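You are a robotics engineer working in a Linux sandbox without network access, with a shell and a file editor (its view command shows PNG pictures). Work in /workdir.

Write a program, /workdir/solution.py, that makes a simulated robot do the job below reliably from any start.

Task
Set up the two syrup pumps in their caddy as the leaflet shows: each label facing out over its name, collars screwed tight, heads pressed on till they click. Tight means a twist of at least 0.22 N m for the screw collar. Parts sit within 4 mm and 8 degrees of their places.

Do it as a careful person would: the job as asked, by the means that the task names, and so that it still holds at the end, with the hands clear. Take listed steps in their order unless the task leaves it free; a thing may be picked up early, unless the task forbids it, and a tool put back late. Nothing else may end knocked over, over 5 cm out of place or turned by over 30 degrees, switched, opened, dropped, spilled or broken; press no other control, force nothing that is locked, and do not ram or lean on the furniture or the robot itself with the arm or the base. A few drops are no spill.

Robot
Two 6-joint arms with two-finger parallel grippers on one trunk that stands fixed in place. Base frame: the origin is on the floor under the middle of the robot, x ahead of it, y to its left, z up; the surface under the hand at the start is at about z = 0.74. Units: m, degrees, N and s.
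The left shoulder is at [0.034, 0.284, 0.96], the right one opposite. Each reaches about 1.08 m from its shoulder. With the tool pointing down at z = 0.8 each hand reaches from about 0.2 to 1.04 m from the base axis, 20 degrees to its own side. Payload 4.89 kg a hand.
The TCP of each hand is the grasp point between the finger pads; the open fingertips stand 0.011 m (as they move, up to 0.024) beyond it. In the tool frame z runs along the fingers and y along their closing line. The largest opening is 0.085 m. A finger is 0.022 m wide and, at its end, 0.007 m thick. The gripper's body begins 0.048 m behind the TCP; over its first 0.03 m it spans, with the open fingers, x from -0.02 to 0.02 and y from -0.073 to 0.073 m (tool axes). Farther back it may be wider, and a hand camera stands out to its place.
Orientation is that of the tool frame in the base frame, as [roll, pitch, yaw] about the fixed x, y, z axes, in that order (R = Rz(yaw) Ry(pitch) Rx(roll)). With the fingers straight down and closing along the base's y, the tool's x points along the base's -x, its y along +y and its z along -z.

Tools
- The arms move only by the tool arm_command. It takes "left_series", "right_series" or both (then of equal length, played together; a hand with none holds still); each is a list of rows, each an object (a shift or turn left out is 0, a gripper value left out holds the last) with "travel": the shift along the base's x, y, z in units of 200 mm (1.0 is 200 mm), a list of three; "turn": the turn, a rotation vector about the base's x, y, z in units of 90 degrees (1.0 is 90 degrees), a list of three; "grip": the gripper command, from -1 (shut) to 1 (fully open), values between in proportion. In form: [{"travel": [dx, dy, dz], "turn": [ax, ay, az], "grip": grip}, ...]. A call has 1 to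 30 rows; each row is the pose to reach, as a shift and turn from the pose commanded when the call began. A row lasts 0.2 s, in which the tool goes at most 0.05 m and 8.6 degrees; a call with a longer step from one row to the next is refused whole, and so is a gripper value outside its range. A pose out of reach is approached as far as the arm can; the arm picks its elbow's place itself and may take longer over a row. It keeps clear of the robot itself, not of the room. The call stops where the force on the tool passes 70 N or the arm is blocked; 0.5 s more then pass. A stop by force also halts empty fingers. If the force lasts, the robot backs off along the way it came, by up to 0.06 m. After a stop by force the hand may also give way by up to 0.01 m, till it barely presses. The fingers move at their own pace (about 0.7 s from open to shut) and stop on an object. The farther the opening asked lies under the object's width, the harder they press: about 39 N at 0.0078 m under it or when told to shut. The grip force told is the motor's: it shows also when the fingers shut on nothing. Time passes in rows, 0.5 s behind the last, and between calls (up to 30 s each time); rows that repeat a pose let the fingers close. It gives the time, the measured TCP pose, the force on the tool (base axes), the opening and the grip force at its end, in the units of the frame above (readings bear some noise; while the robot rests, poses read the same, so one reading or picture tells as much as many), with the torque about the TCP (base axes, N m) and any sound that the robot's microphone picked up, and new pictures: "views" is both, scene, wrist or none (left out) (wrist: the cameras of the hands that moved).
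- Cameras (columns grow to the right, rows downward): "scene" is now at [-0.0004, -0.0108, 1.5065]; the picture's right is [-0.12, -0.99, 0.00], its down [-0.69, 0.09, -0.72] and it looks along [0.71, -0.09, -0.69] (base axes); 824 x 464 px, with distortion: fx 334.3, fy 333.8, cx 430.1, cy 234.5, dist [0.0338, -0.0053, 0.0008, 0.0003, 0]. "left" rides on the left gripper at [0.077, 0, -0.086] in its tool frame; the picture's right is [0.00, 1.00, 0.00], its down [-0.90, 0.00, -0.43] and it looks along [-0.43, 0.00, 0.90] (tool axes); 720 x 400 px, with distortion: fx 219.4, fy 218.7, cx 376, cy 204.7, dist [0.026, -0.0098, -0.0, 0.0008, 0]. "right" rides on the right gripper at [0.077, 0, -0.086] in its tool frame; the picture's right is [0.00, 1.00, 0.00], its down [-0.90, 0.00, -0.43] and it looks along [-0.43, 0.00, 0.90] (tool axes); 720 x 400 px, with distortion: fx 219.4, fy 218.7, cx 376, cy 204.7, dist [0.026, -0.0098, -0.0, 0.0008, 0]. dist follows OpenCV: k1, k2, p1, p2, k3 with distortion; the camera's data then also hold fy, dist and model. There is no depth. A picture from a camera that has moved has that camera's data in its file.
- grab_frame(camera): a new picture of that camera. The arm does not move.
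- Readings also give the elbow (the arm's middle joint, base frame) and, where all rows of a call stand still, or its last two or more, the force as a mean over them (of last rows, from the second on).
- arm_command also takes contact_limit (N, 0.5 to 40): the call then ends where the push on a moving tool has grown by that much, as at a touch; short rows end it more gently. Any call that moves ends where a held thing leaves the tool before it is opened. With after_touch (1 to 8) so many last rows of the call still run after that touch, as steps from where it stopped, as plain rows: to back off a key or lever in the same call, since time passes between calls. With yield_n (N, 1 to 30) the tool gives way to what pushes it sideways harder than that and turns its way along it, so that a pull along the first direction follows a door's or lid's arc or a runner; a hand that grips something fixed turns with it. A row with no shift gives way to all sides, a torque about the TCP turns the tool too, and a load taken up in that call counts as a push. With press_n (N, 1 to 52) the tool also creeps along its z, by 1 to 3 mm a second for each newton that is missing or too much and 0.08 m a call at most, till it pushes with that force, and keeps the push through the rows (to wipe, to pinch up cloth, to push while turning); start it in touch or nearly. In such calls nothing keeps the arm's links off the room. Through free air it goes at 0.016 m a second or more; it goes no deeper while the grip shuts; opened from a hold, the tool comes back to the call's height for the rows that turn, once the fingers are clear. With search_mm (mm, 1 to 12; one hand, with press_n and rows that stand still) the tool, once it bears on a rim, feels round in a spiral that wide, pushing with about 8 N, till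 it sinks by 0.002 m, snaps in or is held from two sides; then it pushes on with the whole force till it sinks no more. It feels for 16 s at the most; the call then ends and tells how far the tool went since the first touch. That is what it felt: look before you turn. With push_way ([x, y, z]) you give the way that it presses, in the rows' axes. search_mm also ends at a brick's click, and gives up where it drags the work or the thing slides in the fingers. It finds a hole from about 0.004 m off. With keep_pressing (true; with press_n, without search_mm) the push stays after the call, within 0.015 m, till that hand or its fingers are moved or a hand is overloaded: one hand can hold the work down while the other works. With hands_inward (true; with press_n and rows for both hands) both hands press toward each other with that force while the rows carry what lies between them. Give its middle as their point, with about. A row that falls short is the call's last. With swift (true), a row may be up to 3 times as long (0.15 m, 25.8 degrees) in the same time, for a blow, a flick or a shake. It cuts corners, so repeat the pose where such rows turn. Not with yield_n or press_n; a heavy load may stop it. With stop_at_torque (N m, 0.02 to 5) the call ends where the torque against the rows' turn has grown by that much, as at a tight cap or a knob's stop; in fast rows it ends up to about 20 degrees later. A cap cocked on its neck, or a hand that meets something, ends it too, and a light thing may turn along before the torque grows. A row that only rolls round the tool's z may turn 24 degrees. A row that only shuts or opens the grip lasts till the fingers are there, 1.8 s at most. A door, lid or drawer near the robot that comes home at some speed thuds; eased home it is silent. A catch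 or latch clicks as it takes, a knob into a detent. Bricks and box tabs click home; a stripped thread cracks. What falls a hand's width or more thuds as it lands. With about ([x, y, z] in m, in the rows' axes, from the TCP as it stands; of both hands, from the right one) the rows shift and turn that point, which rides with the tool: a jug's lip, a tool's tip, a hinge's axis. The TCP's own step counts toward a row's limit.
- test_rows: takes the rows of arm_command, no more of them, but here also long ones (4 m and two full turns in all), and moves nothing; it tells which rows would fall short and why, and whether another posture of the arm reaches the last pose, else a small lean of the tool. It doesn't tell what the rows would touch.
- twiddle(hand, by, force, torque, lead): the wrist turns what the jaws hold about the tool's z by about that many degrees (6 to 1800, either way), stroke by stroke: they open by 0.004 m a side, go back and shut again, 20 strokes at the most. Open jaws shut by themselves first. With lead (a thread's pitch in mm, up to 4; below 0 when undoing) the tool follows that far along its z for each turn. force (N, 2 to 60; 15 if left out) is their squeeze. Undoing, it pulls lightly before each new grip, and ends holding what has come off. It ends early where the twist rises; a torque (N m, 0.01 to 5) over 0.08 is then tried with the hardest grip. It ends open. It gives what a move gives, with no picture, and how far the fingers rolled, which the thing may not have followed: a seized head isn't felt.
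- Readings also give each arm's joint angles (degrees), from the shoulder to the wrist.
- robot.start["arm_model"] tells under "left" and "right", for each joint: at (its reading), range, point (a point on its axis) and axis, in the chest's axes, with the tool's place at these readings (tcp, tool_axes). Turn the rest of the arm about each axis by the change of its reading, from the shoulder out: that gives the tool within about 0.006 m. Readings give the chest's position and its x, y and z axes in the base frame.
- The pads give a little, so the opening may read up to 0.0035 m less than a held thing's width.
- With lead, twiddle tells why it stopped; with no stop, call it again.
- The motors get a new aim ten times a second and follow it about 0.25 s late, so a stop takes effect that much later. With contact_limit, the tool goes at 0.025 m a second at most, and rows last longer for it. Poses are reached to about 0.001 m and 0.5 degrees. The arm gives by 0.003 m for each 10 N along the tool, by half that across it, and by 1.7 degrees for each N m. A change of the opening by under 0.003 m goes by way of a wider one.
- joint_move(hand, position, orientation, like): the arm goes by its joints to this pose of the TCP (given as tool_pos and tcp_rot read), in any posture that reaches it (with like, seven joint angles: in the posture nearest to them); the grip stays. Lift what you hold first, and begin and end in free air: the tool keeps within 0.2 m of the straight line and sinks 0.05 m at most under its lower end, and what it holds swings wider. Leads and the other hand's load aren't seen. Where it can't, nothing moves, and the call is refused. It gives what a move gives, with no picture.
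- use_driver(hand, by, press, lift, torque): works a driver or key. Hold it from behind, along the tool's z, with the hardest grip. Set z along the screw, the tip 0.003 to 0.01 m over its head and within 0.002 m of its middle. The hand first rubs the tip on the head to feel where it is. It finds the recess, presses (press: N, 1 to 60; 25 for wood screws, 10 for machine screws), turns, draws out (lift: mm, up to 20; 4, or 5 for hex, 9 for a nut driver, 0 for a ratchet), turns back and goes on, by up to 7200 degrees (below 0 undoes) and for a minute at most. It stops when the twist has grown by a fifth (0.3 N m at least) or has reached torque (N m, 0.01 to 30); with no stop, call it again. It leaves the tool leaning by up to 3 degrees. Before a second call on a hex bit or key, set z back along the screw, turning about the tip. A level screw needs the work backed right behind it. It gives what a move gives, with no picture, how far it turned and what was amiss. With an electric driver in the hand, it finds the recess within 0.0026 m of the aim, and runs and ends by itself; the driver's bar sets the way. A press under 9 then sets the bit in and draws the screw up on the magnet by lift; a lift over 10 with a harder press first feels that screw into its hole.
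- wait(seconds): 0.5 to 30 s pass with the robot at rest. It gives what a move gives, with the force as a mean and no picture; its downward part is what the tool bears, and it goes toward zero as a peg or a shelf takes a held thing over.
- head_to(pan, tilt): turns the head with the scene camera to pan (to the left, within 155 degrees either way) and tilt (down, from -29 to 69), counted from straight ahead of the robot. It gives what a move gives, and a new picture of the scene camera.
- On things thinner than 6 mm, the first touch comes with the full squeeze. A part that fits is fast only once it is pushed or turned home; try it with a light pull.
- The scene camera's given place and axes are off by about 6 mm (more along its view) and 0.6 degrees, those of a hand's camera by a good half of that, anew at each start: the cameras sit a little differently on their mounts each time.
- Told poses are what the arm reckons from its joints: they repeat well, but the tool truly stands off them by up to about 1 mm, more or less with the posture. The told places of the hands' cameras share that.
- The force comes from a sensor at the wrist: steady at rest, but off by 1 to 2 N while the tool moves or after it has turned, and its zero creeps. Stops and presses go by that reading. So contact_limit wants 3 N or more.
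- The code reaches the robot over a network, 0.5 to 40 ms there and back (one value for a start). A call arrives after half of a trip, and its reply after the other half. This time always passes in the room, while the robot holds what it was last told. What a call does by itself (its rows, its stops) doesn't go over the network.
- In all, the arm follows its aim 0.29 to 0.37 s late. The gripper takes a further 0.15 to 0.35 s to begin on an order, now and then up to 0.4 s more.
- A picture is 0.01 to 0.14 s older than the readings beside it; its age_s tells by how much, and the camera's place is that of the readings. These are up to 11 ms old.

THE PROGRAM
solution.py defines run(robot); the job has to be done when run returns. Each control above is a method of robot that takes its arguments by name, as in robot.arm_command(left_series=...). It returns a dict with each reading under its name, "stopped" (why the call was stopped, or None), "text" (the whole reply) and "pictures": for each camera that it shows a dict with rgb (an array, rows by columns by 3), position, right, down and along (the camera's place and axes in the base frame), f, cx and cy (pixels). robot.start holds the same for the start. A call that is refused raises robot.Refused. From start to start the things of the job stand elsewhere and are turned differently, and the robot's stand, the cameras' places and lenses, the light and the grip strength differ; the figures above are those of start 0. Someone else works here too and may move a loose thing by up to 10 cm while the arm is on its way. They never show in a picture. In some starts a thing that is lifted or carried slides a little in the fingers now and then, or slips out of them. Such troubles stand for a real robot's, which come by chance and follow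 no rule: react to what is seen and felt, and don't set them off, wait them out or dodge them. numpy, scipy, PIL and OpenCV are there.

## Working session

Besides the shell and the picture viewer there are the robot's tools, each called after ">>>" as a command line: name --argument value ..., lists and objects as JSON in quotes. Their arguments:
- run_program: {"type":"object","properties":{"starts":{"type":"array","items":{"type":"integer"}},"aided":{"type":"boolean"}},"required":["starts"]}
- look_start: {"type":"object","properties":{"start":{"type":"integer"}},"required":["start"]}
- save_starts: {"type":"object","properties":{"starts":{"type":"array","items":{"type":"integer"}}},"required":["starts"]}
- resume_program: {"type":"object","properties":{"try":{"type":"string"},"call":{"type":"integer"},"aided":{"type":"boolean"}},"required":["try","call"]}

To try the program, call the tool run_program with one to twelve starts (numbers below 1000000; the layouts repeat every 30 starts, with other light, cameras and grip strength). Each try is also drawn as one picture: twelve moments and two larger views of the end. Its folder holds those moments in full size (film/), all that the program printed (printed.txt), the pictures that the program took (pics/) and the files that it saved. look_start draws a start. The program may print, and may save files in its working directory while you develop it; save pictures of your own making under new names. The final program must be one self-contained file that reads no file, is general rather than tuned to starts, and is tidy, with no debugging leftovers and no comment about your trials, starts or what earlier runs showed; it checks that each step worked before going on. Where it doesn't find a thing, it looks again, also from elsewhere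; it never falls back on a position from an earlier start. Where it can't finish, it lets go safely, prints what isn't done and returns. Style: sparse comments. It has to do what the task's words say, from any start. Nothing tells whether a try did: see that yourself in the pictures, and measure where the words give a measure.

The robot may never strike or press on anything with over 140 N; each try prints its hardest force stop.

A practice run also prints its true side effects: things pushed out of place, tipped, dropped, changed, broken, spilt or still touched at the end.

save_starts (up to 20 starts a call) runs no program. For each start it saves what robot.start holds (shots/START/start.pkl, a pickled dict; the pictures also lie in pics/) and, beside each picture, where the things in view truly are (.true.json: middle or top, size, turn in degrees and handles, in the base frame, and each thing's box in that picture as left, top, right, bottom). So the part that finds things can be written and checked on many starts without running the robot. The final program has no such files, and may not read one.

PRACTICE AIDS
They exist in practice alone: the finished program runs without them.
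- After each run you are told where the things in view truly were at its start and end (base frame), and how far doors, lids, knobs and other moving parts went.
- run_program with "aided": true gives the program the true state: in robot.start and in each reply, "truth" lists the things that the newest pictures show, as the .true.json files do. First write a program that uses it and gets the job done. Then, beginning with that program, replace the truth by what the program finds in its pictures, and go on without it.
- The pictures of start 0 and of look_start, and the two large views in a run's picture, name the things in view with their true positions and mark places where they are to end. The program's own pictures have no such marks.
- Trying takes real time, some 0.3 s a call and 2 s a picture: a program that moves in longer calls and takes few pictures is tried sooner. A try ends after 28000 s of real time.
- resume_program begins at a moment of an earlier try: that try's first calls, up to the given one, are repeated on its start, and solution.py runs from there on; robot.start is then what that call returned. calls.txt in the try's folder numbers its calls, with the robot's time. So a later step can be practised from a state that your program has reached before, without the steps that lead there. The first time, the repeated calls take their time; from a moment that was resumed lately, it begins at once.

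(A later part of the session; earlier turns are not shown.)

```bash
cd /workdir && cat src/c_vision.py src/d_search.py
```

```text
# ---------------------------------------------------------------- pictures

CAMERA = shift([0.0768, 0, -0.0859]) @ spin(-Y * 25.5) @ spin(Z * 90)
# Straight stretches of the open hand's outline, in mm of the tool frame.
HAND_OUTLINE = np.array([
    [10.81, 43.01, 7.21, 10.58, 48.07, 7.72], [-5.43, 42.64, 10.98, 7.44, 42.53, 10.57],
    [-10.94, 42.49, -21.65, -11.51, 42.9, 9.82], [7.26, 55.55, -2.41, 7.16, 55.64, -19.85],
    [16.43, 21.78, -58.11, 16.33, 30.25, -48.21], [17.09, 38.28, -57.01, 16.8, 32.9, -63.39],
    [-11.78, 60.91, -47.31, -10.54, 61.36, -37.98], [12.04, 73.5, -40.98, 12.1, 70.99, -60.11],
    [10.02, 6.12, -48.95, 9.87, 10.16, -48.45], [10.79, -1.19, -51.23, 9.73, 2.66, -49.93],
    [7.13, 60.8, -31.54, 7.02, 65.59, -33.17]]).reshape(-1, 2, 3) * MM
SCATTER = np.random.default_rng(0).standard_normal((1200, 6)) * np.linspace(0, 1.3, 1200)[:, None] ** 0.3


def ramp(value, low, high):
    return np.clip((value - low) / (high - low), 0, 1)


def likeness(colour, rgb):
    """How much pixels look like a colour, from 0 to 1."""
    red, green, blue = (rgb[..., k] + 4 for k in range(3))
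    top, least = np.maximum(np.maximum(red, green), blue), np.minimum(np.minimum(red, green), blue)
    vivid = 1 - least / top
    if colour in ("black", "hole"):
        return ramp(top, 120, 60) * ramp(top - least, 40, 20)
    if colour == "green":
        return ramp(1 - np.maximum(red, blue) / green, 0.1, 0.25)
    if colour == "blue":
        return ramp(1 - red / blue, 0.15, 0.4)
    if colour in ("orange", "gold"):
        hue = (green - blue) / np.maximum(red - blue, 1)
        return ramp(1 - blue / red, 0.25, 0.5) * ramp(hue, 0.25, 0.4) * ramp(hue, 1.2, 1.0)
    if colour in ("white", "pale"):
        return ramp(least, 70, 190) * ramp(vivid, 0.35, 0.2)
    if colour == "ivory":
        return ramp((red + green) / 2 - blue, -5, 15) * likeness("white", rgb)
    if colour == "vivid":
        return np.maximum(ramp(vivid, 0.2, 0.3) * ramp(top, 30, 50), ramp(1 - 2 * red / (green + blue), 0.07, 0.12))
    return ramp(vivid, 0.5, 0.3)


def sample(image, pixels):
    flat = np.nan_to_num(pixels).reshape(len(pixels), -1, 2).astype(np.float32)
    values = cv2.remap(image, flat, None, cv2.INTER_CUBIC, borderMode=cv2.BORDER_REPLICATE)
    return values.reshape(pixels.shape[:-1] + image.shape[2:]).astype(np.float32)


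class View:
    """A picture of a hand camera, free of distortion and colour cast."""

    def __init__(self, picture, tool, mount, opening, held=None):
        self.tool, self.mount, self.opening, self.held = tool, mount, opening, [held] if held else []
        self.lens = np.array([[picture["f"], 0, picture["cx"]],
                              [0, picture.get("fy", picture["f"]), picture["cy"]], [0, 0, 1]])
        raw = np.asarray(picture["rgb"], np.float32)
        self.size = np.array(raw.shape[1::-1])
        source = cv2.initUndistortRectifyMap(self.lens, np.asarray(picture.get("dist", np.zeros(5)), float), None,
                                             self.lens, tuple(self.size), cv2.CV_32FC2)[0]
        self.framed = np.pad(((source > 2) & (source < self.size - 3)).all(-1)[3:-3, 3:-3], 3)
        some = raw[::4, ::4].reshape(-1, 3)
        grey = some[(np.ptp(some, axis=1) < 0.25 * some.max(1)) & (some[:, 1] > 60) & (some[:, 1] < 190)]
        cast = np.median(grey / grey.mean(1, keepdims=True), 0) if len(grey) else np.ones(3)
        self.rgb = np.clip(cv2.remap(raw, source, None, cv2.INTER_CUBIC) / cast, 0, 255).astype(np.uint8)

    @property
    def pose(self):
        return self.tool @ self.mount

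    @property
    def eye(self):
        return self.pose[:3, 3]

    def pixels(self, local):
        return local[..., :2] / np.maximum(local[..., 2:], 0.004) * np.diag(self.lens)[:2] + self.lens[:2, 2]

    def project(self, points):
        return self.pixels(carry(inv(self.pose), points))

    def cover(self, things, margin):
        """Mask of the pixels that these things take up."""
        mask = np.zeros(self.framed.shape, np.uint8)
        for thing in things:
            for solid in thing.solids:
                local = carry(inv(self.pose) @ thing.pose, np.r_[solid.corners, solid.edges[:, 0]])
                local = local[local[:, 2] > 0.005]
                if solid.colour != "camera" and len(local):
                    cv2.fillConvexPoly(mask, cv2.convexHull(np.round(self.pixels(local)).astype(np.int32)), 1)
        return cv2.dilate(mask, np.ones((2 * margin + 1,) * 2, np.uint8)) > 0

    def free(self):
        return self.framed & ~self.cover([Thing("hand", self.tool, gripper(round(self.opening / MM)))], 5)

    def shows(self, points):
        column, row = np.moveaxis(np.clip(np.round(self.project(points)), 0, self.size - 1).astype(int), -1, 0)
        return self.free[row, column]

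    def crossings(self, points, things):
        """For the lines of sight through points: where they enter and leave each solid (0 at the point, 1 at the eye)."""
        solids = [(thing.pose, solid) for thing in things for solid in thing.solids if solid.colour != "glass"]
        normals = [solid.normals @ pose[:3, :3].T for pose, solid in solids]
        offsets = np.concatenate([solid.offsets + n @ pose[:3, 3] for n, (pose, solid) in zip(normals, solids)])
        first = np.cumsum([0] + [len(n) for n in normals[:-1]])
        normals = np.concatenate(normals)
        height = (points @ normals.T - offsets + 0.0001).astype(np.float32)
        slope = ((self.eye - points) @ normals.T + 1e-9).astype(np.float32)
        where = -height / slope
        enter = np.maximum.reduceat(np.where(slope < 0, where, -np.inf), first, 1)
        leave = np.minimum.reduceat(np.where(slope > 0, where, np.inf), first, 1)
        return enter, leave, np.array([solid.colour for _, solid in solids])

    def sees(self, points, thing, others):
        """Which of these points of the thing are in the picture and not hidden."""
        enter, leave, _ = self.crossings(points.reshape(-1, 3), [thing, *self.in_the_way(thing, others)])
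        return self.shows(points) & ~((enter < leave) & (leave > 0) & (enter < 1)).any(1).reshape(points.shape[:-1])

    def in_the_way(self, thing, others):
        sight = thing.centre - self.eye
        return [other for other in others + self.held
                if norm(np.cross(other.centre - self.eye, unit(sight))) < other.radius + thing.radius]


def twist(change, pivot):
    """Small move: a shift and a turn in radians about the pivot."""
    return shift(change[:3]) @ spin_about(pivot, np.degrees(change[3:6]))


class Edges:
    """Model edges in one picture, with the picture's edges that lie across each of them."""

    STEP = 0.5

    def __init__(self, view, points, tangents, outward, colours, pivot, reach):
        pixels = view.project(points)
        along = view.project(points + tangents / 2) - view.project(points - tangents / 2)
        across = unit(along)[:, ::-1] * [1, -1]
        across *= np.sign(((view.project(points + outward * 1e-4) - pixels) * across).sum(1) + 1e-12)[:, None]
        self.weight = np.minimum(norm(along), 5.0) / 5
        slope = np.stack([((view.project(points + axis * 1e-5) - pixels) * across).sum(1) / 1e-5
                          for axis in (X, Y, Z)], 1)
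        self.jacobian = np.c_[slope, np.cross(points - pivot, slope)]

        offsets = np.arange(-reach - 2, reach + 2.01, self.STEP)
        spots = pixels[:, None] + across[:, None] * offsets[:, None]
        profile = np.mean([sample(view.rgb, spots + side * unit(along)[:, None]) for side in (-1, 0, 1)], 0)
        contrast = norm(profile[:, 4:-2] - profile[:, 2:-4])
        before, here, after = contrast[:, :-2], contrast[:, 1:-1], contrast[:, 2:]
        self.strength = ((here > before) & (here >= after)) * here ** 2 / (here ** 2 + 20.0 ** 2)
        self.offset = offsets[4:-4] + self.STEP * np.clip(
            (after - before) / np.maximum(4 * here - 2 * before - 2 * after, 1e-3), -0.5, 0.5)
        for colour in set(colours):
            rows = colours == colour
            like = likeness(colour.lstrip("~"), profile[rows])
            inner, outer = like[:, :-8], like[:, 8:]
            if colour[0] == "~" or colour == "steel":
                self.strength[rows] *= np.maximum(inner, outer)
            elif colour == "white":
                step = profile[rows, :-8] - profile[rows, 8:]
                warmer = ramp(step @ np.float32([0.5, 0.5, -1]), -2, 5)
                self.strength[rows] *= ramp(inner, 0.0, 0.6) * (0.5 * warmer + 0.5 * (step[..., 1] > 0))
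            elif colour in ("black", "hole"):
                self.strength[rows] *= (0.3 + 0.7 * inner) * (profile[rows, 5:-3] > profile[rows, 3:-5])[..., 1]
            else:
                self.strength[rows] *= ramp(inner - outer, 0.0, 0.5)
        best = np.argsort(-self.strength, 1)[:, :2 + int(reach) // 3]
        self.strength, self.offset = (np.take_along_axis(a, best, 1) for a in (self.strength, self.offset))


def best_change(edges, freedom):
    """The move within the freedom (6 x n, one standard deviation a column) that lays the edges best.

    Also gives how well each edge is then matched."""
    jacobian, weight, strength, offset = (np.concatenate([getattr(e, name) for e in edges])
                                          for name in ("jacobian", "weight", "strength", "offset"))
    jacobian = jacobian @ freedom
    count = freedom.shape[1]

    def match(shifts, blur):
        return strength * np.exp(-0.5 * ((offset - shifts[:, None]) / blur) ** 2)

    grid = np.arange(-40, 41) * 0.5
    some = np.arange(0, len(weight), 1 + len(weight) // 700)
    table = (strength[some, None] * np.exp(-0.5 * ((offset[some, None] - grid[:, None]) / 1.2) ** 2)).max(2)
    trials = SCATTER[:, :count]
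    cells = np.clip(np.round(trials @ jacobian[some].T * 2) + 40, 0, 80).astype(int)
    scores = table[np.arange(len(some)), cells] @ weight[some] - 0.3 * (trials ** 2).sum(1)
    results = []
    for change in trials[np.argsort(-scores)[:3]]:
        for blur in (1.5, 1.2, 1.0, 0.8, 0.7, 0.7, 0.7):
            share = match(jacobian @ change, blur)
            aim = (share * offset).sum(1) / (share.sum(1) + 1e-9)
            trust = weight * share.max(1)
            change = np.linalg.solve(jacobian.T @ (jacobian * trust[:, None]) + 0.5 * np.eye(count),
                                     jacobian.T @ (trust * aim))
        matched = match(jacobian @ change, 0.9).max(1)
        results.append((weight @ matched - 0.3 * change @ change, freedom @ change, matched))
    return max(results, key=lambda result: result[0])[1:]


def visible_edges(thing, view, others):
    """Edges of the thing that the view shows; the colours of those inside its outline begin with ~."""
    solids = thing.outlined
    colours = np.concatenate([[solid.colour] * len(solid.edges) for solid in solids])
    points, tangents, one, other = np.moveaxis(np.concatenate([s.edges for s in solids]) @ thing.pose[:3, :3].T, 1, 0)
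    points = points + thing.pose[:3, 3]
    sight = view.eye - points
    faces = ((one * sight).sum(1) > 0).astype(int) + ((other * sight).sum(1) > 0)
    keep = np.flatnonzero((faces == 1) | ((faces == 2) & ((one * other).sum(1) < 0.7)))
    keep = keep[view.shows(points[keep]) & (norm(sight[keep]) < 0.6)]
    if len(keep) < 4:
        return None
    enter, leave, crossed = view.crossings(points[keep], [thing, *view.in_the_way(thing, others)])
    hidden = ((enter < leave) & (leave > 0) & (enter < 1)).any(1)
    inner = (faces[keep] == 2) | ((enter < leave) & (crossed == colours[keep, None])).any(1)
    colours = np.where(inner, np.char.add("~", colours[keep]), colours[keep])[~hidden]
    keep = keep[~hidden]
    return (points[keep], tangents[keep], (one + other)[keep], colours) if len(keep) >= 4 else None


def freedom(*ways):
    """Columns for best_change from (axis, mm) shifts and (axis, degrees, "turn") turns."""
    return np.array([np.r_[0 * axis, axis * np.radians(amount)] if turn else np.r_[axis * amount * MM, 0 * axis]
                     for axis, amount, *turn in ways]).T


def fit(thing, views, others, ways, reach=10):
    """The thing laid onto the pictures, the share of its outline that is matched, and how much of it is seen."""
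    quality = seen = 0.0
    for scale, span in ((1.0, reach), (0.3, 4)):
        edges, outline = [], []
        for view in views:
            found = visible_edges(thing, view, others)
            if found:
                edges.append(Edges(view, *found, thing.centre, span))
                outline.append(~np.char.startswith(found[3], "~") | (found[3] == "~steel"))
        if not edges:
            return thing, 0.0, 0.0
        change, matched = best_change(edges, ways * scale)
        thing = thing.moved(twist(change, thing.centre) @ thing.pose)
        weight = np.concatenate([e.weight for e in edges]) * np.concatenate(outline)
        seen = weight.sum()
        quality = weight @ matched / max(seen, 1e-6)
    return thing, quality, seen


def find_mount(views):
    """Where the camera truly sits on the hand, from the outline of the open fingers."""
    view = copy.copy(views[0])
    view.rgb, view.tool, view.mount = np.mean([v.rgb for v in views], 0).astype(np.float32), np.eye(4), CAMERA
    ends = np.r_[HAND_OUTLINE, HAND_OUTLINE[:, ::-1] * [1, -1, 1]]
    share = np.linspace(0, 1, 7)[:, None]
    points = (ends[:, :1] * (1 - share) + ends[:, 1:] * share).reshape(-1, 3)
    tangents = np.repeat((ends[:, 1] - ends[:, 0]) / 6, 7, 0)
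    outward = np.cross(tangents, points - view.eye)
    bright = cv2.GaussianBlur(np.clip(view.rgb[..., 1], 45, 90), (0, 0), 2.0)
    across = unit(view.project(points + outward * 0.01) - view.project(points))
    shifts = np.array(list(itertools.product(range(-8, 9), range(-8, 9), range(-14, 15, 2)))) * MM
    pixels = view.pixels(carry(inv(CAMERA), points) - shifts[:, None])
    contrast = (sample(bright, pixels + 2.5 * across) - sample(bright, pixels - 2.5 * across)).sum(1)
    view.mount = CAMERA @ shift(shifts[contrast.argmax()])
    ways = freedom(*[(axis, 3) for axis in (X, Y, Z)], *[(axis, 0.6, "turn") for axis in (X, Y, Z)])
    for span in (6, 3):
        shown = view.project(points)[:, 1] < view.size[1] - 8
        edges = Edges(view, points[shown], tangents[shown], outward[shown], np.full(shown.sum(), "black"),
                      view.eye, span)
        view.mount = inv(twist(best_change([edges], ways)[0], view.eye)) @ view.mount
    return view.mount


# ---------------------------------------------------------------- finding things

CELL = 0.002
AREA = np.array([[0.40, -0.64], [1.20, 0.64]])
UPRIGHT = at()
# How a thing can lie: its pose, the yaws to try, and the colours to look for, each at its height (mm).
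RESTS = {
    "leaflet": [(UPRIGHT, range(-106, -73, 2), [("white", 6), ("steel", 3)])],
    "stand": [(UPRIGHT, range(0, 360, 3), [("hole", 126), ("steel", 3)])],
    "caddy": [(UPRIGHT, range(0, 360, 3), [("steel", 44.5), ("steel", 6)])],
    "lime": [(UPRIGHT, range(0, 90, 6), [("green", 88.95)])],
    "mango": [(UPRIGHT, range(0, 90, 6), [("orange", 88.95)])],
    "catcher": [(UPRIGHT, range(0, 180, 4), [("black", 10)])],
    "plunger": [(at(z=6), [0], [("blue", 75)]), (at(z=7) @ spin(X * 90), range(0, 360, 6), [("blue", 7)])],
    "collar": [(UPRIGHT, [0], [("gold", 16)]), (at(z=33) @ spin(X * 180), [0], [("gold", 22)]),
               (at(z=20) @ spin(X * 90), range(0, 360, 15), [("gold", 20)])],
    "head": [(pose, range(0, 360, 8), [("black", height), ("steel", height + 1)]) for pose, height in (
        (UPRIGHT, 19), (at(z=24) @ spin(Y * 180), 8),
        (at(z=15) @ spin(X * 11) @ spin(Y * 90), 11), (at(z=15) @ spin(X * 11) @ spin(-Y * 90), 11))],
    "barrel": [(at(z=4) @ spin(X * 84.7), range(0, 360, 4), [("ivory", 10), ("pale", 10), ("steel", 9)])],
}
COUNTS = {"plunger": 2, "collar": 2, "head": 2, "barrel": 2}
# The share of its outline that a thing in plain sight usually shows.
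USUAL = {"leaflet": 0.4, "stand": 0.65, "caddy": 0.62, "lime": 0.38, "mango": 0.42, "catcher": 0.62, "plunger": 0.7,
         "collar": 0.58, "head": 0.7, "barrel": 0.42}


def from_above(view, image, height, cell=CELL):
    """The image as it falls on a level plane; rows run along x, columns along y."""
    plane = np.array([[0, cell, AREA[0, 0]], [cell, 0, AREA[0, 1]], [0, 0, height], [0, 0, 1]])
    rows, columns = np.round((AREA[1] - AREA[0]) / cell).astype(int)
    onto = view.lens @ inv(view.pose)[:3] @ plane
    flat = cv2.warpPerspective(image.astype(np.float32), onto, (columns, rows),
                               flags=cv2.INTER_LINEAR | cv2.WARP_INVERSE_MAP)
    return flat * (np.add.outer(onto[2, 1] * np.arange(rows), onto[2, 0] * np.arange(columns)) + onto[2, 2] > 0.03)


def edge_directions(image):
    """Edges as vectors of the doubled angle, all clear ones of about the same length."""
    slope = cv2.Sobel(image, cv2.CV_32F, 0, 1) + 1j * cv2.Sobel(image, cv2.CV_32F, 1, 0)
    doubled = slope ** 2 / (np.abs(slope) ** 2 + 80.0 ** 2)
    return np.array([doubled.real, doubled.imag], np.float32)


def plan_view(views, colour, height, known):
    """What the views agree on at this height: the colour, or for bare steel the edges."""
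    tall = [Thing("", thing.pose, [solid]) for thing in known for solid in thing.solids
            if solid.colour != "glass" and carry(thing.pose, solid.corners)[:, 2].max() > height + 0.012]
    total = count = 0
    for view in views:
        shown = from_above(view, view.free & ~view.cover(tall + view.held, 1), height) > 0.99
        if colour == "steel":
            layers = edge_directions(from_above(view, view.rgb[..., 1], height))
        else:
            layers = from_above(view, likeness(colour, view.rgb.astype(np.float32)), height)[None]
        total, count = total + layers * shown, count + shown
    usual = total.sum() / max(count.sum(), 1) * (colour != "steel")
    plan = ((total - count * usual) / (count + 0.5)).astype(np.float32)
    if colour in ("ivory", "pale"):
        # Glare on the table is pale too, but wider than a part.
        plan[0] = cv2.morphologyEx(plan[0], cv2.MORPH_TOPHAT, np.ones((19, 19), np.uint8))
    return plan


def stencil(thing, colour, height):
    """What plan_view shows of a thing whose centre is at the origin."""
    span = int((thing.radius + 0.012) / CELL)
    x, y = np.mgrid[-span:span + 1, -span:span + 1] * CELL
    if colour == "hole":
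        thing = Thing("", thing.pose, [solid for solid in thing.solids if solid.colour == colour])
    distance = np.min([thing.distance(np.dstack([x, y, 0 * x + height + dz])) for dz in (-0.004, 0, 0.004)], 0)
    if colour == "steel":
        return np.float32(ramp(distance, 0.0015, -0.001) * 150)
    inner = distance <= 1e-6
    ring = ndimage.binary_dilation(inner, iterations=5) & ~ndimage.binary_dilation(inner)
    return np.float32(inner / inner.sum() - ring / ring.sum())


def guesses(kind, rest, views, known):
    """Likely poses of a thing, best first, with their scores."""
    pose, yaws, looks = rest
    pose = shift(-Thing(kind, pose).centre * [1, 1, 0]) @ pose
    plans = [plan_view(views, colour, TABLE + height * MM, known) for colour, height in looks]
    patterns = [stencil(Thing(kind, pose), colour, height * MM) for colour, height in looks]
    (rows, columns), span = plans[0].shape[1:], len(patterns[0]) // 2
    size = [fft.next_fast_len(length + span, True) for length in (rows, columns)]
    spectra = [fft.rfft2(plan, size) for plan in plans]

    def agreement(yaw):
        product = 0
        for (colour, _), pattern, spectrum in zip(looks, patterns, spectra):
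            turned = cv2.warpAffine(pattern, cv2.getRotationMatrix2D((span, span), yaw + 180.0, 1), pattern.shape)
            kernels = edge_directions(turned) if colour == "steel" else turned[None]
            product = product + (spectrum * fft.rfft2(kernels * (2 / np.abs(kernels).sum()), size)).sum(0)
        return fft.irfft2(product / len(looks), size)[span:span + rows, span:span + columns]

    found = []
    for sector in np.array_split(yaws, 1 + (yaws[-1] - yaws[0]) // 120):
        scores = np.array([agreement(yaw) for yaw in sector])
        best = scores.max(0)
        for row, column in np.argwhere((best == ndimage.maximum_filter(best, 15)) & (best > 0.08)):
            place = AREA[0] + np.array([row, column]) * CELL
            found.append((best[row, column], on_table(*place, sector[scores[:, row, column].argmax()]) @ pose))
    return sorted(found, key=lambda guess: -guess[0])


def lying_freedom(thing, mm=3.0):
    ways = [(X, mm), (Y, mm), (Z, np.degrees(mm * MM / thing.radius), "turn")]
    if thing.kind == "barrel" or tilt_of(thing.pose) > 20:
        ways += [(Z, mm), (unit(np.cross(Z, thing.pose[:3, 2])), mm, "turn")]
    return freedom(*ways)


def nearest_views(thing, views, count=8):
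    views = [view for view in views if view.shows(carry(thing.pose, thing.solids[0].corners)).any()]
    return sorted(views, key=lambda view: norm(view.eye - thing.centre))[:count]


def overlaps(thing, others):
    points = carry(thing.pose, [thing.middle, thing.solids[-1].pose[:3, 3]])
    return any(other.distance(points).min() < -0.001 or norm(other.centre - thing.centre) < 0.012 for other in others)


def search(kind, rests, views, known, tries=6):
    """The things of this kind that the views seem to show, best first, with their scores."""
    results = []
    for rest in rests:
        things = ((score, Thing(kind, pose)) for score, pose in guesses(kind, rest, views, known)
                  if kind != "leaflet" or (pose[0, 3] > 0.85 and abs(pose[1, 3]) < 0.35))
        for score, thing in itertools.islice(((s, t) for s, t in things if not overlaps(t, known)), tries):
            thing, quality, seen = fit(thing, nearest_views(thing, views), known, lying_freedom(thing), 7)
            if quality > 0.55 * USUAL[kind]:
                results.append((np.sqrt(score * quality) * seen / (seen + 5) / USUAL[kind], thing))
    kept = []
    for result in sorted(results, key=lambda result: -result[0]):
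        if not overlaps(result[1], known + [other[1] for other in kept]):
            kept.append(result)
    return kept


def face_colours(thing, frame, patches, views, others):
    """For each view of a face that looks along -y of the frame: its worth, and the pixels of each patch (x, z in mm)."""
    points = np.array([[(x, 0, z) for x in np.linspace(*across, 9) for z in np.linspace(*up, 5)]
                       for across, up in patches])
    points = carry(thing.pose @ frame, points * MM)
    for view in views:
        sight = view.eye - points.mean((0, 1))
        facing = unit(sight) @ -(thing.pose @ frame)[:3, 1]
        if facing < 0.2:
            continue
        shown = view.sees(points, thing, others)
        if shown.mean(1).min() > 0.4:
            pixels = sample(view.rgb, view.project(points))
            yield min(facing * (0.25 / norm(sight)) ** 2, 1.0), [rgb[keep] for rgb, keep in zip(pixels, shown)]


def label_votes(bottle, views, others):
    """For each side of a bottle, how clearly it shows a pale field over a vivid band (below 0: it does not)."""
    votes = []
    for turn in (0, 90, 180, 270):
        total = worth = 0.0
        for weight, patches in face_colours(bottle, spin(Z * turn) @ at(y=-28.2),
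                                            [((-17, 17), (58, 84)), ((-17, 17), (44, 51))], views, others):
            field, band = (np.mean(1 - (rgb.min(1) + 4) / (rgb.max(1) + 4)) for rgb in patches)
            total, worth = total + weight * np.clip((band - field - 0.15) / 0.15, -1, 1), worth + weight
        votes.append(total / (worth + 0.2))
    return np.array(votes)


def plate_vote(caddy, views, others):
    """Above 0 where the green name plate is the left one."""
    total = 0.0
    for side in (-1, 1):
        for weight, (rgb,) in face_colours(caddy, at(50 * side, -2.2), [((-23, 23), (30, 41))], views, others):
            total += side * weight * (likeness("orange", rgb) - likeness("green", rgb)).mean()
    return total


def table_edge(views, known):
    """Where the coloured floor ends and the table begins, along x."""
    rows = plan_view(views, "vivid", TABLE, known)[0, :, 200:-200].mean(1)
    return AREA[0, 0] + CELL * np.argmax(np.cumsum(rows[:130] - 0.25 - np.median(rows[130:])))


class Clutter:
    """The coloured things that are no part of the job, carved out of space picture by picture."""

    CELL, HEIGHTS = 0.006, np.arange(0.01, 0.125, 0.01)

    def __init__(self):
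        self.x, self.y = np.meshgrid(*(low + self.CELL * np.arange(round((high - low) / self.CELL))
                                       for low, high in AREA.T), indexing="ij")
        self.seen, self.filled = np.zeros((2, len(self.HEIGHTS), *self.x.shape))

    def add(self, view, known):
        vivid = likeness("vivid", cv2.GaussianBlur(view.rgb, (0, 0), 1.5).astype(np.float32))
        free = view.free & ~view.cover(known + view.held, 4)
        for seen, filled, height in zip(self.seen, self.filled, TABLE + self.HEIGHTS):
            shown = from_above(view, free, height, self.CELL) > 0.99
            seen += shown
            filled += shown * from_above(view, vivid, height, self.CELL)

    def boxes(self, known, edge):
        x, y = self.x, self.y
        room = np.min([thing.distance(np.dstack([x, y, 0 * x + TABLE + 0.01])) for thing in known], 0)
        open_table = (x > edge + 0.01) & (np.abs(y) < 0.53) & (room > 0.015)
        tops = np.zeros(x.shape)
        for seen, filled, height in zip(self.seen, self.filled, self.HEIGHTS):
            rooted = ndimage.maximum_filter(tops, 5) > height - 0.035
            tops[(seen - filled < np.minimum(0.25 * seen, 2.5)) & (seen > 2) & rooted & open_table] = height
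        labels = ndimage.label(ndimage.binary_opening(tops > 0.015, np.ones((2, 2))))[0]
        blocks = labels * 10000 + x // 0.055 * 100 + y // 0.055
        boxes = []
        for block in np.unique(blocks[labels > 0]):
            for low, high in ((0, 0.065), (0.065, 1)):
                cells = (blocks == block) & (labels > 0) & (tops > low) & (tops < high)
                if cells.any():
                    middle, size, yaw = cv2.minAreaRect(np.float32(np.c_[x[cells], y[cells]] / MM))
                    boxes.append(Thing("clutter", on_table(*np.multiply(middle, MM), yaw),
                                       [Solid("glass", size[0] + 12, size[1] + 12, 0, tops[cells].max() / MM + 3)]))
        return boxes
```

```bash
cd /workdir && cat src/e_plan.py src/f_arm.py
```

```text
# ---------------------------------------------------------------- planning

ALL_ROUND = range(0, 360, 15)
TILTS = (0, -15, 15, -30, 30, -45, 45)
SLACK = 0.012
POCKETS = {"lime": at(-50, 30, 8), "mango": at(50, 30, 8)}
TRAY = at(0, -31, 8)
# For each part: the height of its seat over the foot of its bottle (mm), how far it sinks in (mm),
# and the turns that leave it the same.
Fitting = collections.namedtuple("Fitting", "height depth turns")
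FITTINGS = {"catcher": Fitting(0, 37, (0, 180)), "lime": Fitting(0, 37, [0]), "mango": Fitting(0, 37, [0]),
            "barrel": Fitting(14, 118, ALL_ROUND), "plunger": Fitting(92, 56, ALL_ROUND),
            "collar": Fitting(128, 56, ALL_ROUND), "head": Fitting(172, 8, [0])}
Grasp = collections.namedtuple("Grasp", "pose width cost")
Move = collections.namedtuple("Move", "cost hand grasp goal")


def grasps(width, low, yaws, tilts, beyond=7.0, cost=0.0, frame=at()):
    """Tool poses in a part's frame that close across its axis, with the pads' lowest corner at this height (mm)."""
    found = []
    for yaw, tilt in itertools.product(yaws, tilts):
        lean = np.sin(np.radians(tilt))
        pose = frame @ spin(Z * yaw) @ at(beyond * lean, 0, low + 11 * abs(lean)) @ pointing(0, tilt)
        found.append(Grasp(pose @ shift(-Z * fingertip(width * MM)), width * MM,
                           cost + abs(tilt) / 60 + 0.3 * (tilt < 0)))
    return found


GRASPS = {
    "caddy": grasps(42, 22, (90, 270), TILTS, frame=at(y=20)),
    "catcher": grasps(54, 6.5, (0, 180), (0, -8, 8, -20, 20)),
    "lime": grasps(30.5, 112, ALL_ROUND, TILTS),
    "mango": grasps(30.5, 112, ALL_ROUND, TILTS),
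    "barrel": grasps(21, 122.5, ALL_ROUND, (45, -45), cost=-0.7) + grasps(21, 122.5, ALL_ROUND, (30, 60, -60, -75)),
    "plunger": grasps(10, 61, ALL_ROUND, TILTS) + grasps(10, 61, (90, 270), (45, 60, -60), beyond=-4, cost=1),
    "collar": grasps(39.5, 4, ALL_ROUND, [0]) + grasps(39.5, 3, ALL_ROUND, TILTS[1:], cost=0.7),
    "head": grasps(30, 3.5, (60, 75, 90, 105, 120, 240, 255, 270, 285, 300), TILTS),
}
# These serve only to put a part down elsewhere.
SPARE_GRASPS = {
    "barrel": [grasp for width, low in ((21, 93), (21, 76), (21, 123), (7.6, 40), (7.6, 20))
               for grasp in grasps(width, low, ALL_ROUND, (90, -90, 70, -70, 110, -110, 130, -130), min(7, width / 2),
                                   cost=abs(low - 90) / 30 - 1.5)],
    "head": grasps(7.5, 0, ALL_ROUND, (90, -90, 70, -70, 110, -110), 4, frame=at(0, -22, 17) @ spin(X * 90)),
    "catcher": [grasp for x in (-30, 30) for grasp in grasps(54, 4, (0, 180), TILTS, cost=1, frame=at(x))],
}


def raised(poses, height):
    return shift(Z * height) @ poses


class Room:
    """The things to keep clear of."""

    def __init__(self, things):
        solids = [(thing.pose @ solid.pose, solid.half, solid.corner) for thing in things for solid in thing.solids]
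        frames, self.half, self.corner = map(np.array, zip(*solids))
        self.into = inv(frames)[:, :3]

    def distances(self, points):
        local = (self.into[..., :3] @ points.T).transpose(2, 0, 1) + self.into[..., 3]
        return outside(local, self.half, self.corner)

    def clearance(self, solids, poses, enough=0.025):
        """For each pose, the least distance of these solids from the things, up to enough."""
        least = np.full(len(poses), enough)
        for solid in solids:
            near = self.distances((poses @ solid.pose[:, 3])[:, :3]) < norm(solid.half) + least[:, None]
            pose, other = np.nonzero(near & (least > -0.003)[:, None])
            frames = self.into[other] @ poses[pose]
            points = solid.skin @ frames[..., :3].transpose(0, 2, 1) + frames[:, None, :, 3]
            np.minimum.at(least, pose, outside(points, self.half[other, None], self.corner[other, None]).min(1))
        return least

    def arm_clearance(self, corners):
        points = np.concatenate([corners[:, :3], (corners[:, :-1] * 2 + corners[:, 1:]) / 3], 1)
        distances = np.minimum(self.distances(points.reshape(-1, 3)).min(1), points[..., 2].ravel() - TABLE)
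        return distances.reshape(points.shape[:2]).min(1) - 0.06


def headroom(solids, poses):
    corners = np.concatenate([solid.corners for solid in solids])
    return (poses[:, 2, :3] @ corners.T).min(1) + poses[:, 2, 3] - TABLE


def strain(hand, poses, rise, opening, room):
    """How awkward it is to come down to each pose from that far over it; infinite where it can't be done."""
    solids = gripper(round(opening / MM))
    fingers, body = solids[:4], solids[4:]
    cost = np.zeros(len(poses))
    for height in (0, rise, min(rise / 2, 0.03)):
        here = raised(poses, height)
        joints, corners = solve_arm(hand, here)
        cost[np.isnan(joints[:, 0]) | (headroom(fingers, here) < 0.0015)] = np.inf
        fine = np.flatnonzero(np.isfinite(cost))
        if not len(fine):
            break
        here, joints = here[fine], joints[fine]
        near = room.clearance(fingers, here, 0.008)
        far = np.min([room.clearance(body, here), headroom(body, here), room.arm_clearance(corners[fine])], 0)
        total = (ramp(joints[:, 2], 35, 12) ** 2 + ramp(abs(joints[:, 5]), 145, 170) + ramp(abs(joints[:, 4] - 90), 50, 75)
                 + ramp(near, 0.008, 0.0) + 3 * ramp(far, 0.025, 0.0) ** 2)
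        cost[fine] = np.where((near < 0.0005) | (far < 0.002), np.inf, np.maximum(cost[fine], total))
    return cost


def sweeps(start, end):
    """The two ways to turn from one pose to another while going straight; what is upright stays so."""
    quaternion = Rotation.from_matrix(end[:3, :3] @ start[:3, :3].T).as_quat()
    yaw = wrap(2 * np.degrees(np.arctan2(quaternion[2], quaternion[3])))
    for turn in (yaw, yaw - np.copysign(360, yaw))[:1 + (abs(yaw) > 10)]:
        unturned = spin_about(end[:3, 3], -Z * turn) @ end
        count = int(1 + max(apart(start, end) / 0.04, np.hypot(turn, norm(turn_between(start, unturned))) / 7.6))
        steps = [(blend(start, unturned, share), share) for share in np.arange(1, count + 1) / count]
        yield [spin_about(pose[:3, 3], Z * turn * share) @ pose for pose, share in steps]


def drawn_in(hand, pose, height, reach):
    place = pose[:3, 3]
    inward = (MOUNT * mirror(hand) - place) * [1, 1, 0]
    return shift(unit(inward) * max(0.0, norm(inward) - reach) + Z * max(0.0, height - place[2])) @ pose


def passable(hand, path, solids, room):
    """Whether the arm can follow the path, with more room to spare the farther it gets from its ends."""
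    joints = solve_arm(hand, path)[0]
    if np.isnan(joints[1:]).any() or np.nanmax(np.abs(np.diff(joints, axis=0)), initial=0) > 35:
        return False
    path = np.array([pose for a, b in zip(path, path[1:]) for pose in (a, blend(a, b, 0.5))] + path[-1:])
    clear = np.fmin(np.minimum(room.clearance(solids, path), headroom(solids, path)),
                    room.arm_clearance(solve_arm(hand, path)[1]))
    wanted = [min(clear[end], 0.005) - MM + 0.2 * norm(path[:, :2, 3] - path[end, :2, 3]) for end in (0, -1)]
    return (clear >= np.minimum(np.min(wanted, 0), 0.02)).all()


def route(hand, start, end, solids, room):
    """Poses that lead from start to end clear of the room, or None."""
    top = max(start[2, 3], end[2, 3])
    heights = [top + 0.03] + [height for height in (0.95, 1.0, 1.05, 1.11) if height > top + 0.05]
    for height, reach in [(0, 2), *itertools.product(heights, (2, 0.84, 0.76, 0.66, 0.56))]:
        first, last = (drawn_in(hand, pose, height, reach) for pose in (start, end))
        if np.isnan(solve_arm(hand, [first, last] if height else [last])[0]).any():
            continue
        for middle in sweeps(first, last):
            path = line(start, first) + [first] + middle + [last] + line(last, end) if height else middle
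            if passable(hand, [start] + path, solids, room):
                return path
    return None


def laden(opening, part=None, hold=None):
    """The solids of a hand and of the part that it holds, in the tool frame."""
    return gripper(round(opening / MM)) + ([solid.moved(hold) for solid in part.solids] if part else [])


def lift_of(part):
    return 0.055 if part.kind == "plunger" else 0.045


def rise_of(part):
    return FITTINGS[part.kind].depth * MM + 0.02


def alike(kind, pose):
    """The poses in which a part looks the same as in this one."""
    return [pose @ spin(Z * turn) for turn in FITTINGS[kind].turns]


def picks_of(part, choices, rooms):
    """The ways to take hold of the part, the easiest first."""
    picks = []
    for (hand, room), width in itertools.product(rooms.items(), {grasp.width for grasp in choices}):
        options = [grasp for grasp in choices if grasp.width == width]
        costs = strain(hand, part.pose @ [grasp.pose for grasp in options], lift_of(part), width + SLACK, room)
        picks += [Move(cost + grasp.cost, hand, grasp, None) for cost, grasp in zip(costs, options) if cost < np.inf]
    return sorted(picks, key=lambda pick: pick.cost)


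def plan_move(part, picks, goals, rise, rooms):
    """The easiest way to bring the part to one of the goals after one of the picks, or None."""
    moves = []
    for (hand, room), width in itertools.product(rooms.items(), {pick.grasp.width for pick in picks}):
        pairs = [(pick, goal) for pick in picks if (pick.hand, pick.grasp.width) == (hand, width) for goal in goals]
        if pairs:
            tools = np.round([goal @ pick.grasp.pose for pick, goal in pairs], 5) + 0.0
            tools, index = np.unique(tools, axis=0, return_inverse=True)
            ends = strain(hand, tools, rise, width + SLACK, room)[index.ravel()]
            moves += [Move(pick.cost + end + 0.05 * norm(goal[:3, 0] - part.pose[:3, 0]), hand, pick.grasp, goal)
                      for (pick, goal), end in zip(pairs, ends) if end < np.inf]
    for move in sorted(moves, key=lambda move: move.cost)[:12]:
        start, end = raised(part.pose @ move.grasp.pose, lift_of(part)), raised(move.goal @ move.grasp.pose, rise)
        if route(move.hand, start, end, laden(move.grasp.width, part, inv(move.grasp.pose)), rooms[move.hand]):
            return move
    return None


def free_places(part, room, table_edge):
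    """Poses in which the part could be put down, the roomy and near ones first."""
    rest = RESTS[part.kind][part.kind == "plunger"][0]
    rest = shift(-Thing(part.kind, rest).centre * [1, 1, 0]) @ rest
    spots = np.array(list(itertools.product(np.arange(table_edge + 0.05, 0.93, 0.03), np.arange(-0.33, 0.34, 0.03),
                                            [TABLE + 0.004])))
    spots = spots[room.distances(spots).min(1) > 0.03]
    poses = np.array([on_table(x, y, yaw) @ rest for x, y, _ in spots
                      for yaw in range(0, 360, 360 if part.kind == "collar" else 45)]).reshape(-1, 4, 4)
    corners = np.concatenate([solid.corners for solid in part.solids])
    clear = np.minimum(room.clearance(part.solids, poses, 0.05),
                       (poses[:, 0, :3] @ corners.T).min(1) + poses[:, 0, 3] - table_edge)
    far = np.max([distance_from(hand, poses[:, :3, 3]) for hand in HANDS], 0)
    merit = clear - 0.03 * norm(poses[:, :3, 3] - part.centre) - 0.3 * np.maximum(far - 0.85, 0)
    return [poses[k] for k in np.argsort(-merit) if clear[k] > 0.012]


def caddy_place(caddy, fixed, loose):
    """The nearest pose of the caddy in which an upright hand reaches both pockets and the tray."""
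    options = []
    for distance, heading, turn in itertools.product((0, 0.015, 0.03, 0.044, 0.07, 0.1, 0.14), range(100, 261, 20),
                                                     (0, -12, 12, -25, 25)):
        step = spin(Z * heading)[:3, 0] * distance
        cost = 0.03 * bool(distance or turn) + 0.5 * distance + 0.0004 * abs(turn) + 0.3 * (distance > 0.045)
        options.append((cost, shift(step) @ caddy.pose @ spin(Z * turn)))
    costs, poses = map(np.array, zip(*options))
    for seat, easy, limit in [(TRAY, 0.895, 0.91)] + [(pocket, 0.89, 0.95) for pocket in POCKETS.values()]:
        distance = np.min([distance_from(hand, (poses @ seat)[:, :3, 3]) for hand in HANDS], 0)
        costs += 2 * np.maximum(distance - easy, 0) + (distance > limit)
    moving = np.array([apart(pose, caddy.pose) + norm(turn_between(pose, caddy.pose)) > 1e-4 for pose in poses])
    halfway = np.array([blend(caddy.pose, pose, 0.5) for pose in poses])
    for things, price in [(fixed, 10.0)] + [([thing], 0.06) for thing in loose]:
        clear = np.min([Room(things).clearance(caddy.solids[:1], way, 0.01) for way in (poses, halfway)], 0)
        costs += price * moving * (clear < 0.008)
    return poses[costs.argmin()] if moving[costs.argmin()] else None


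# ---------------------------------------------------------------- moving

class Astray(Trouble):
    """Things are not where they were thought to be."""

    def __init__(self, reason, *things):
        super().__init__(reason)
        self.things = things


class Arm:
    """One arm: the pose last commanded, the newest readings and what its hand holds."""

    def __init__(self, robot, hand):
        self.robot, self.hand, self.reply = robot, hand, robot.start
        self.aim, self.mount = self.pose, CAMERA
        self.parking = shift([0.42, 0.57 * SIDE[hand], 1.1]) @ DOWN
        self.part = self.hold = self.width = None
        self.sounds = ""

    def reading(self, name):
        return np.array(self.reply[f"{self.hand}_{name}"], float)

    @property
    def pose(self):
        turn = Rotation.from_euler("xyz", self.reading("tcp_rot"), degrees=True)
        return shift(self.reading("tool_pos")) @ spin(turn.as_rotvec(degrees=True))

    @property
    def opening(self):
        return float(np.clip(self.reading("finger_gap"), 0, FULL_OPENING))

    @property
    def held(self):
        return self.part and self.part.moved(self.pose @ self.hold)

    def row(self, pose, opening):
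        row = {"travel": ((pose[:3, 3] - self.aim[:3, 3]) / 0.2).tolist(),
               "turn": (turn_between(self.aim, pose) / 90).tolist()}
        if opening is not None:
            row["grip"] = float(np.clip(2 * opening / FULL_OPENING - 1, -1, 1))
        return row

    def play(self, poses, openings=(), **options):
        """Goes through the poses, the first of them with these openings. True where a limit asked for ended it."""
        steps = list(itertools.zip_longest(poses, openings))
        for first in range(0, len(steps), 22):
            some = steps[first:first + 22]
            way = [self.aim] + [pose for pose, _ in some]
            self.reply = self.robot.arm_command(**{f"{self.hand}_series": [self.row(*step) for step in some]}, **options)
            stop = self.reply["stopped"]
            self.sounds += str(self.reply.get("heard") or "")
            self.follow(way, stop)
            if self.part and self.opening < self.width - 0.005:
                part, self.part = self.held, None
                raise Astray(f"the {part.kind} slipped out of the fingers", part)
            if stop and "asked" not in stop:
                raise Trouble(stop)
            if stop:
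                return True
        return False

    def follow(self, way, stop):
        """Keeps track of the commanded pose, which the rows count from."""
        now = self.pose
        self.aim = way[-1]
        if stop and "on the row's line" in stop:
            self.aim = min((pose for a, b in zip(way, way[1:]) for pose in line(a, b, 0.0002, 0.2)),
                           key=lambda pose: np.hypot(apart(pose, now), norm(turn_between(pose, now)) * MM))
        elif stop:
            self.aim = now
        if apart(self.aim, now) > 0.015 or norm(turn_between(self.aim, now)) > 4:
            self.aim = now

    def move(self, pose, step=0.02, degrees=6.0):
        self.play(line(self.aim, pose, step, degrees))

    def feel(self, pose, step, force=4.0):
        """Goes straight to the pose; True where it touched something on the way."""
        return self.play(line(self.aim, pose, step), contact_limit=force)

    def grip(self, opening):
        self.play([self.aim] * 2, [opening])

    def look(self):
        """A picture from the hand, which has to be in free air."""
        self.play([self.aim], views="wrist")
        self.aim = blend(self.aim, self.pose, 0.3)
        return self.view()

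    def view(self):
        return View(self.reply["pictures"][self.hand], self.pose, self.mount, self.opening, self.held)

    def take(self, part, grasp):
        """Shuts the fingers on the part; False where they find nothing of its width."""
        self.grip(0)
        if abs(self.opening - grasp.width) > 0.004:
            return False
        # The pads centre and square the part along their closing line only.
        error = inv(self.pose) @ part.pose @ grasp.pose
        self.hold = shift(error[:3, 3] * [1, 0, 1]) @ spin(turn_between(at(), error) * Y) @ inv(grasp.pose)
        self.part, self.width = part, self.opening
        return True

    def let_go(self):
        part, self.part = self.held, None
        self.grip(self.width + SLACK)
        return part

    def twist(self, point):
        """Torque on the hand about the upright axis through the point."""
        return (self.reading("wrist_torque") + np.cross(self.pose[:3, 3] - point, self.reading("force")))[2]
```

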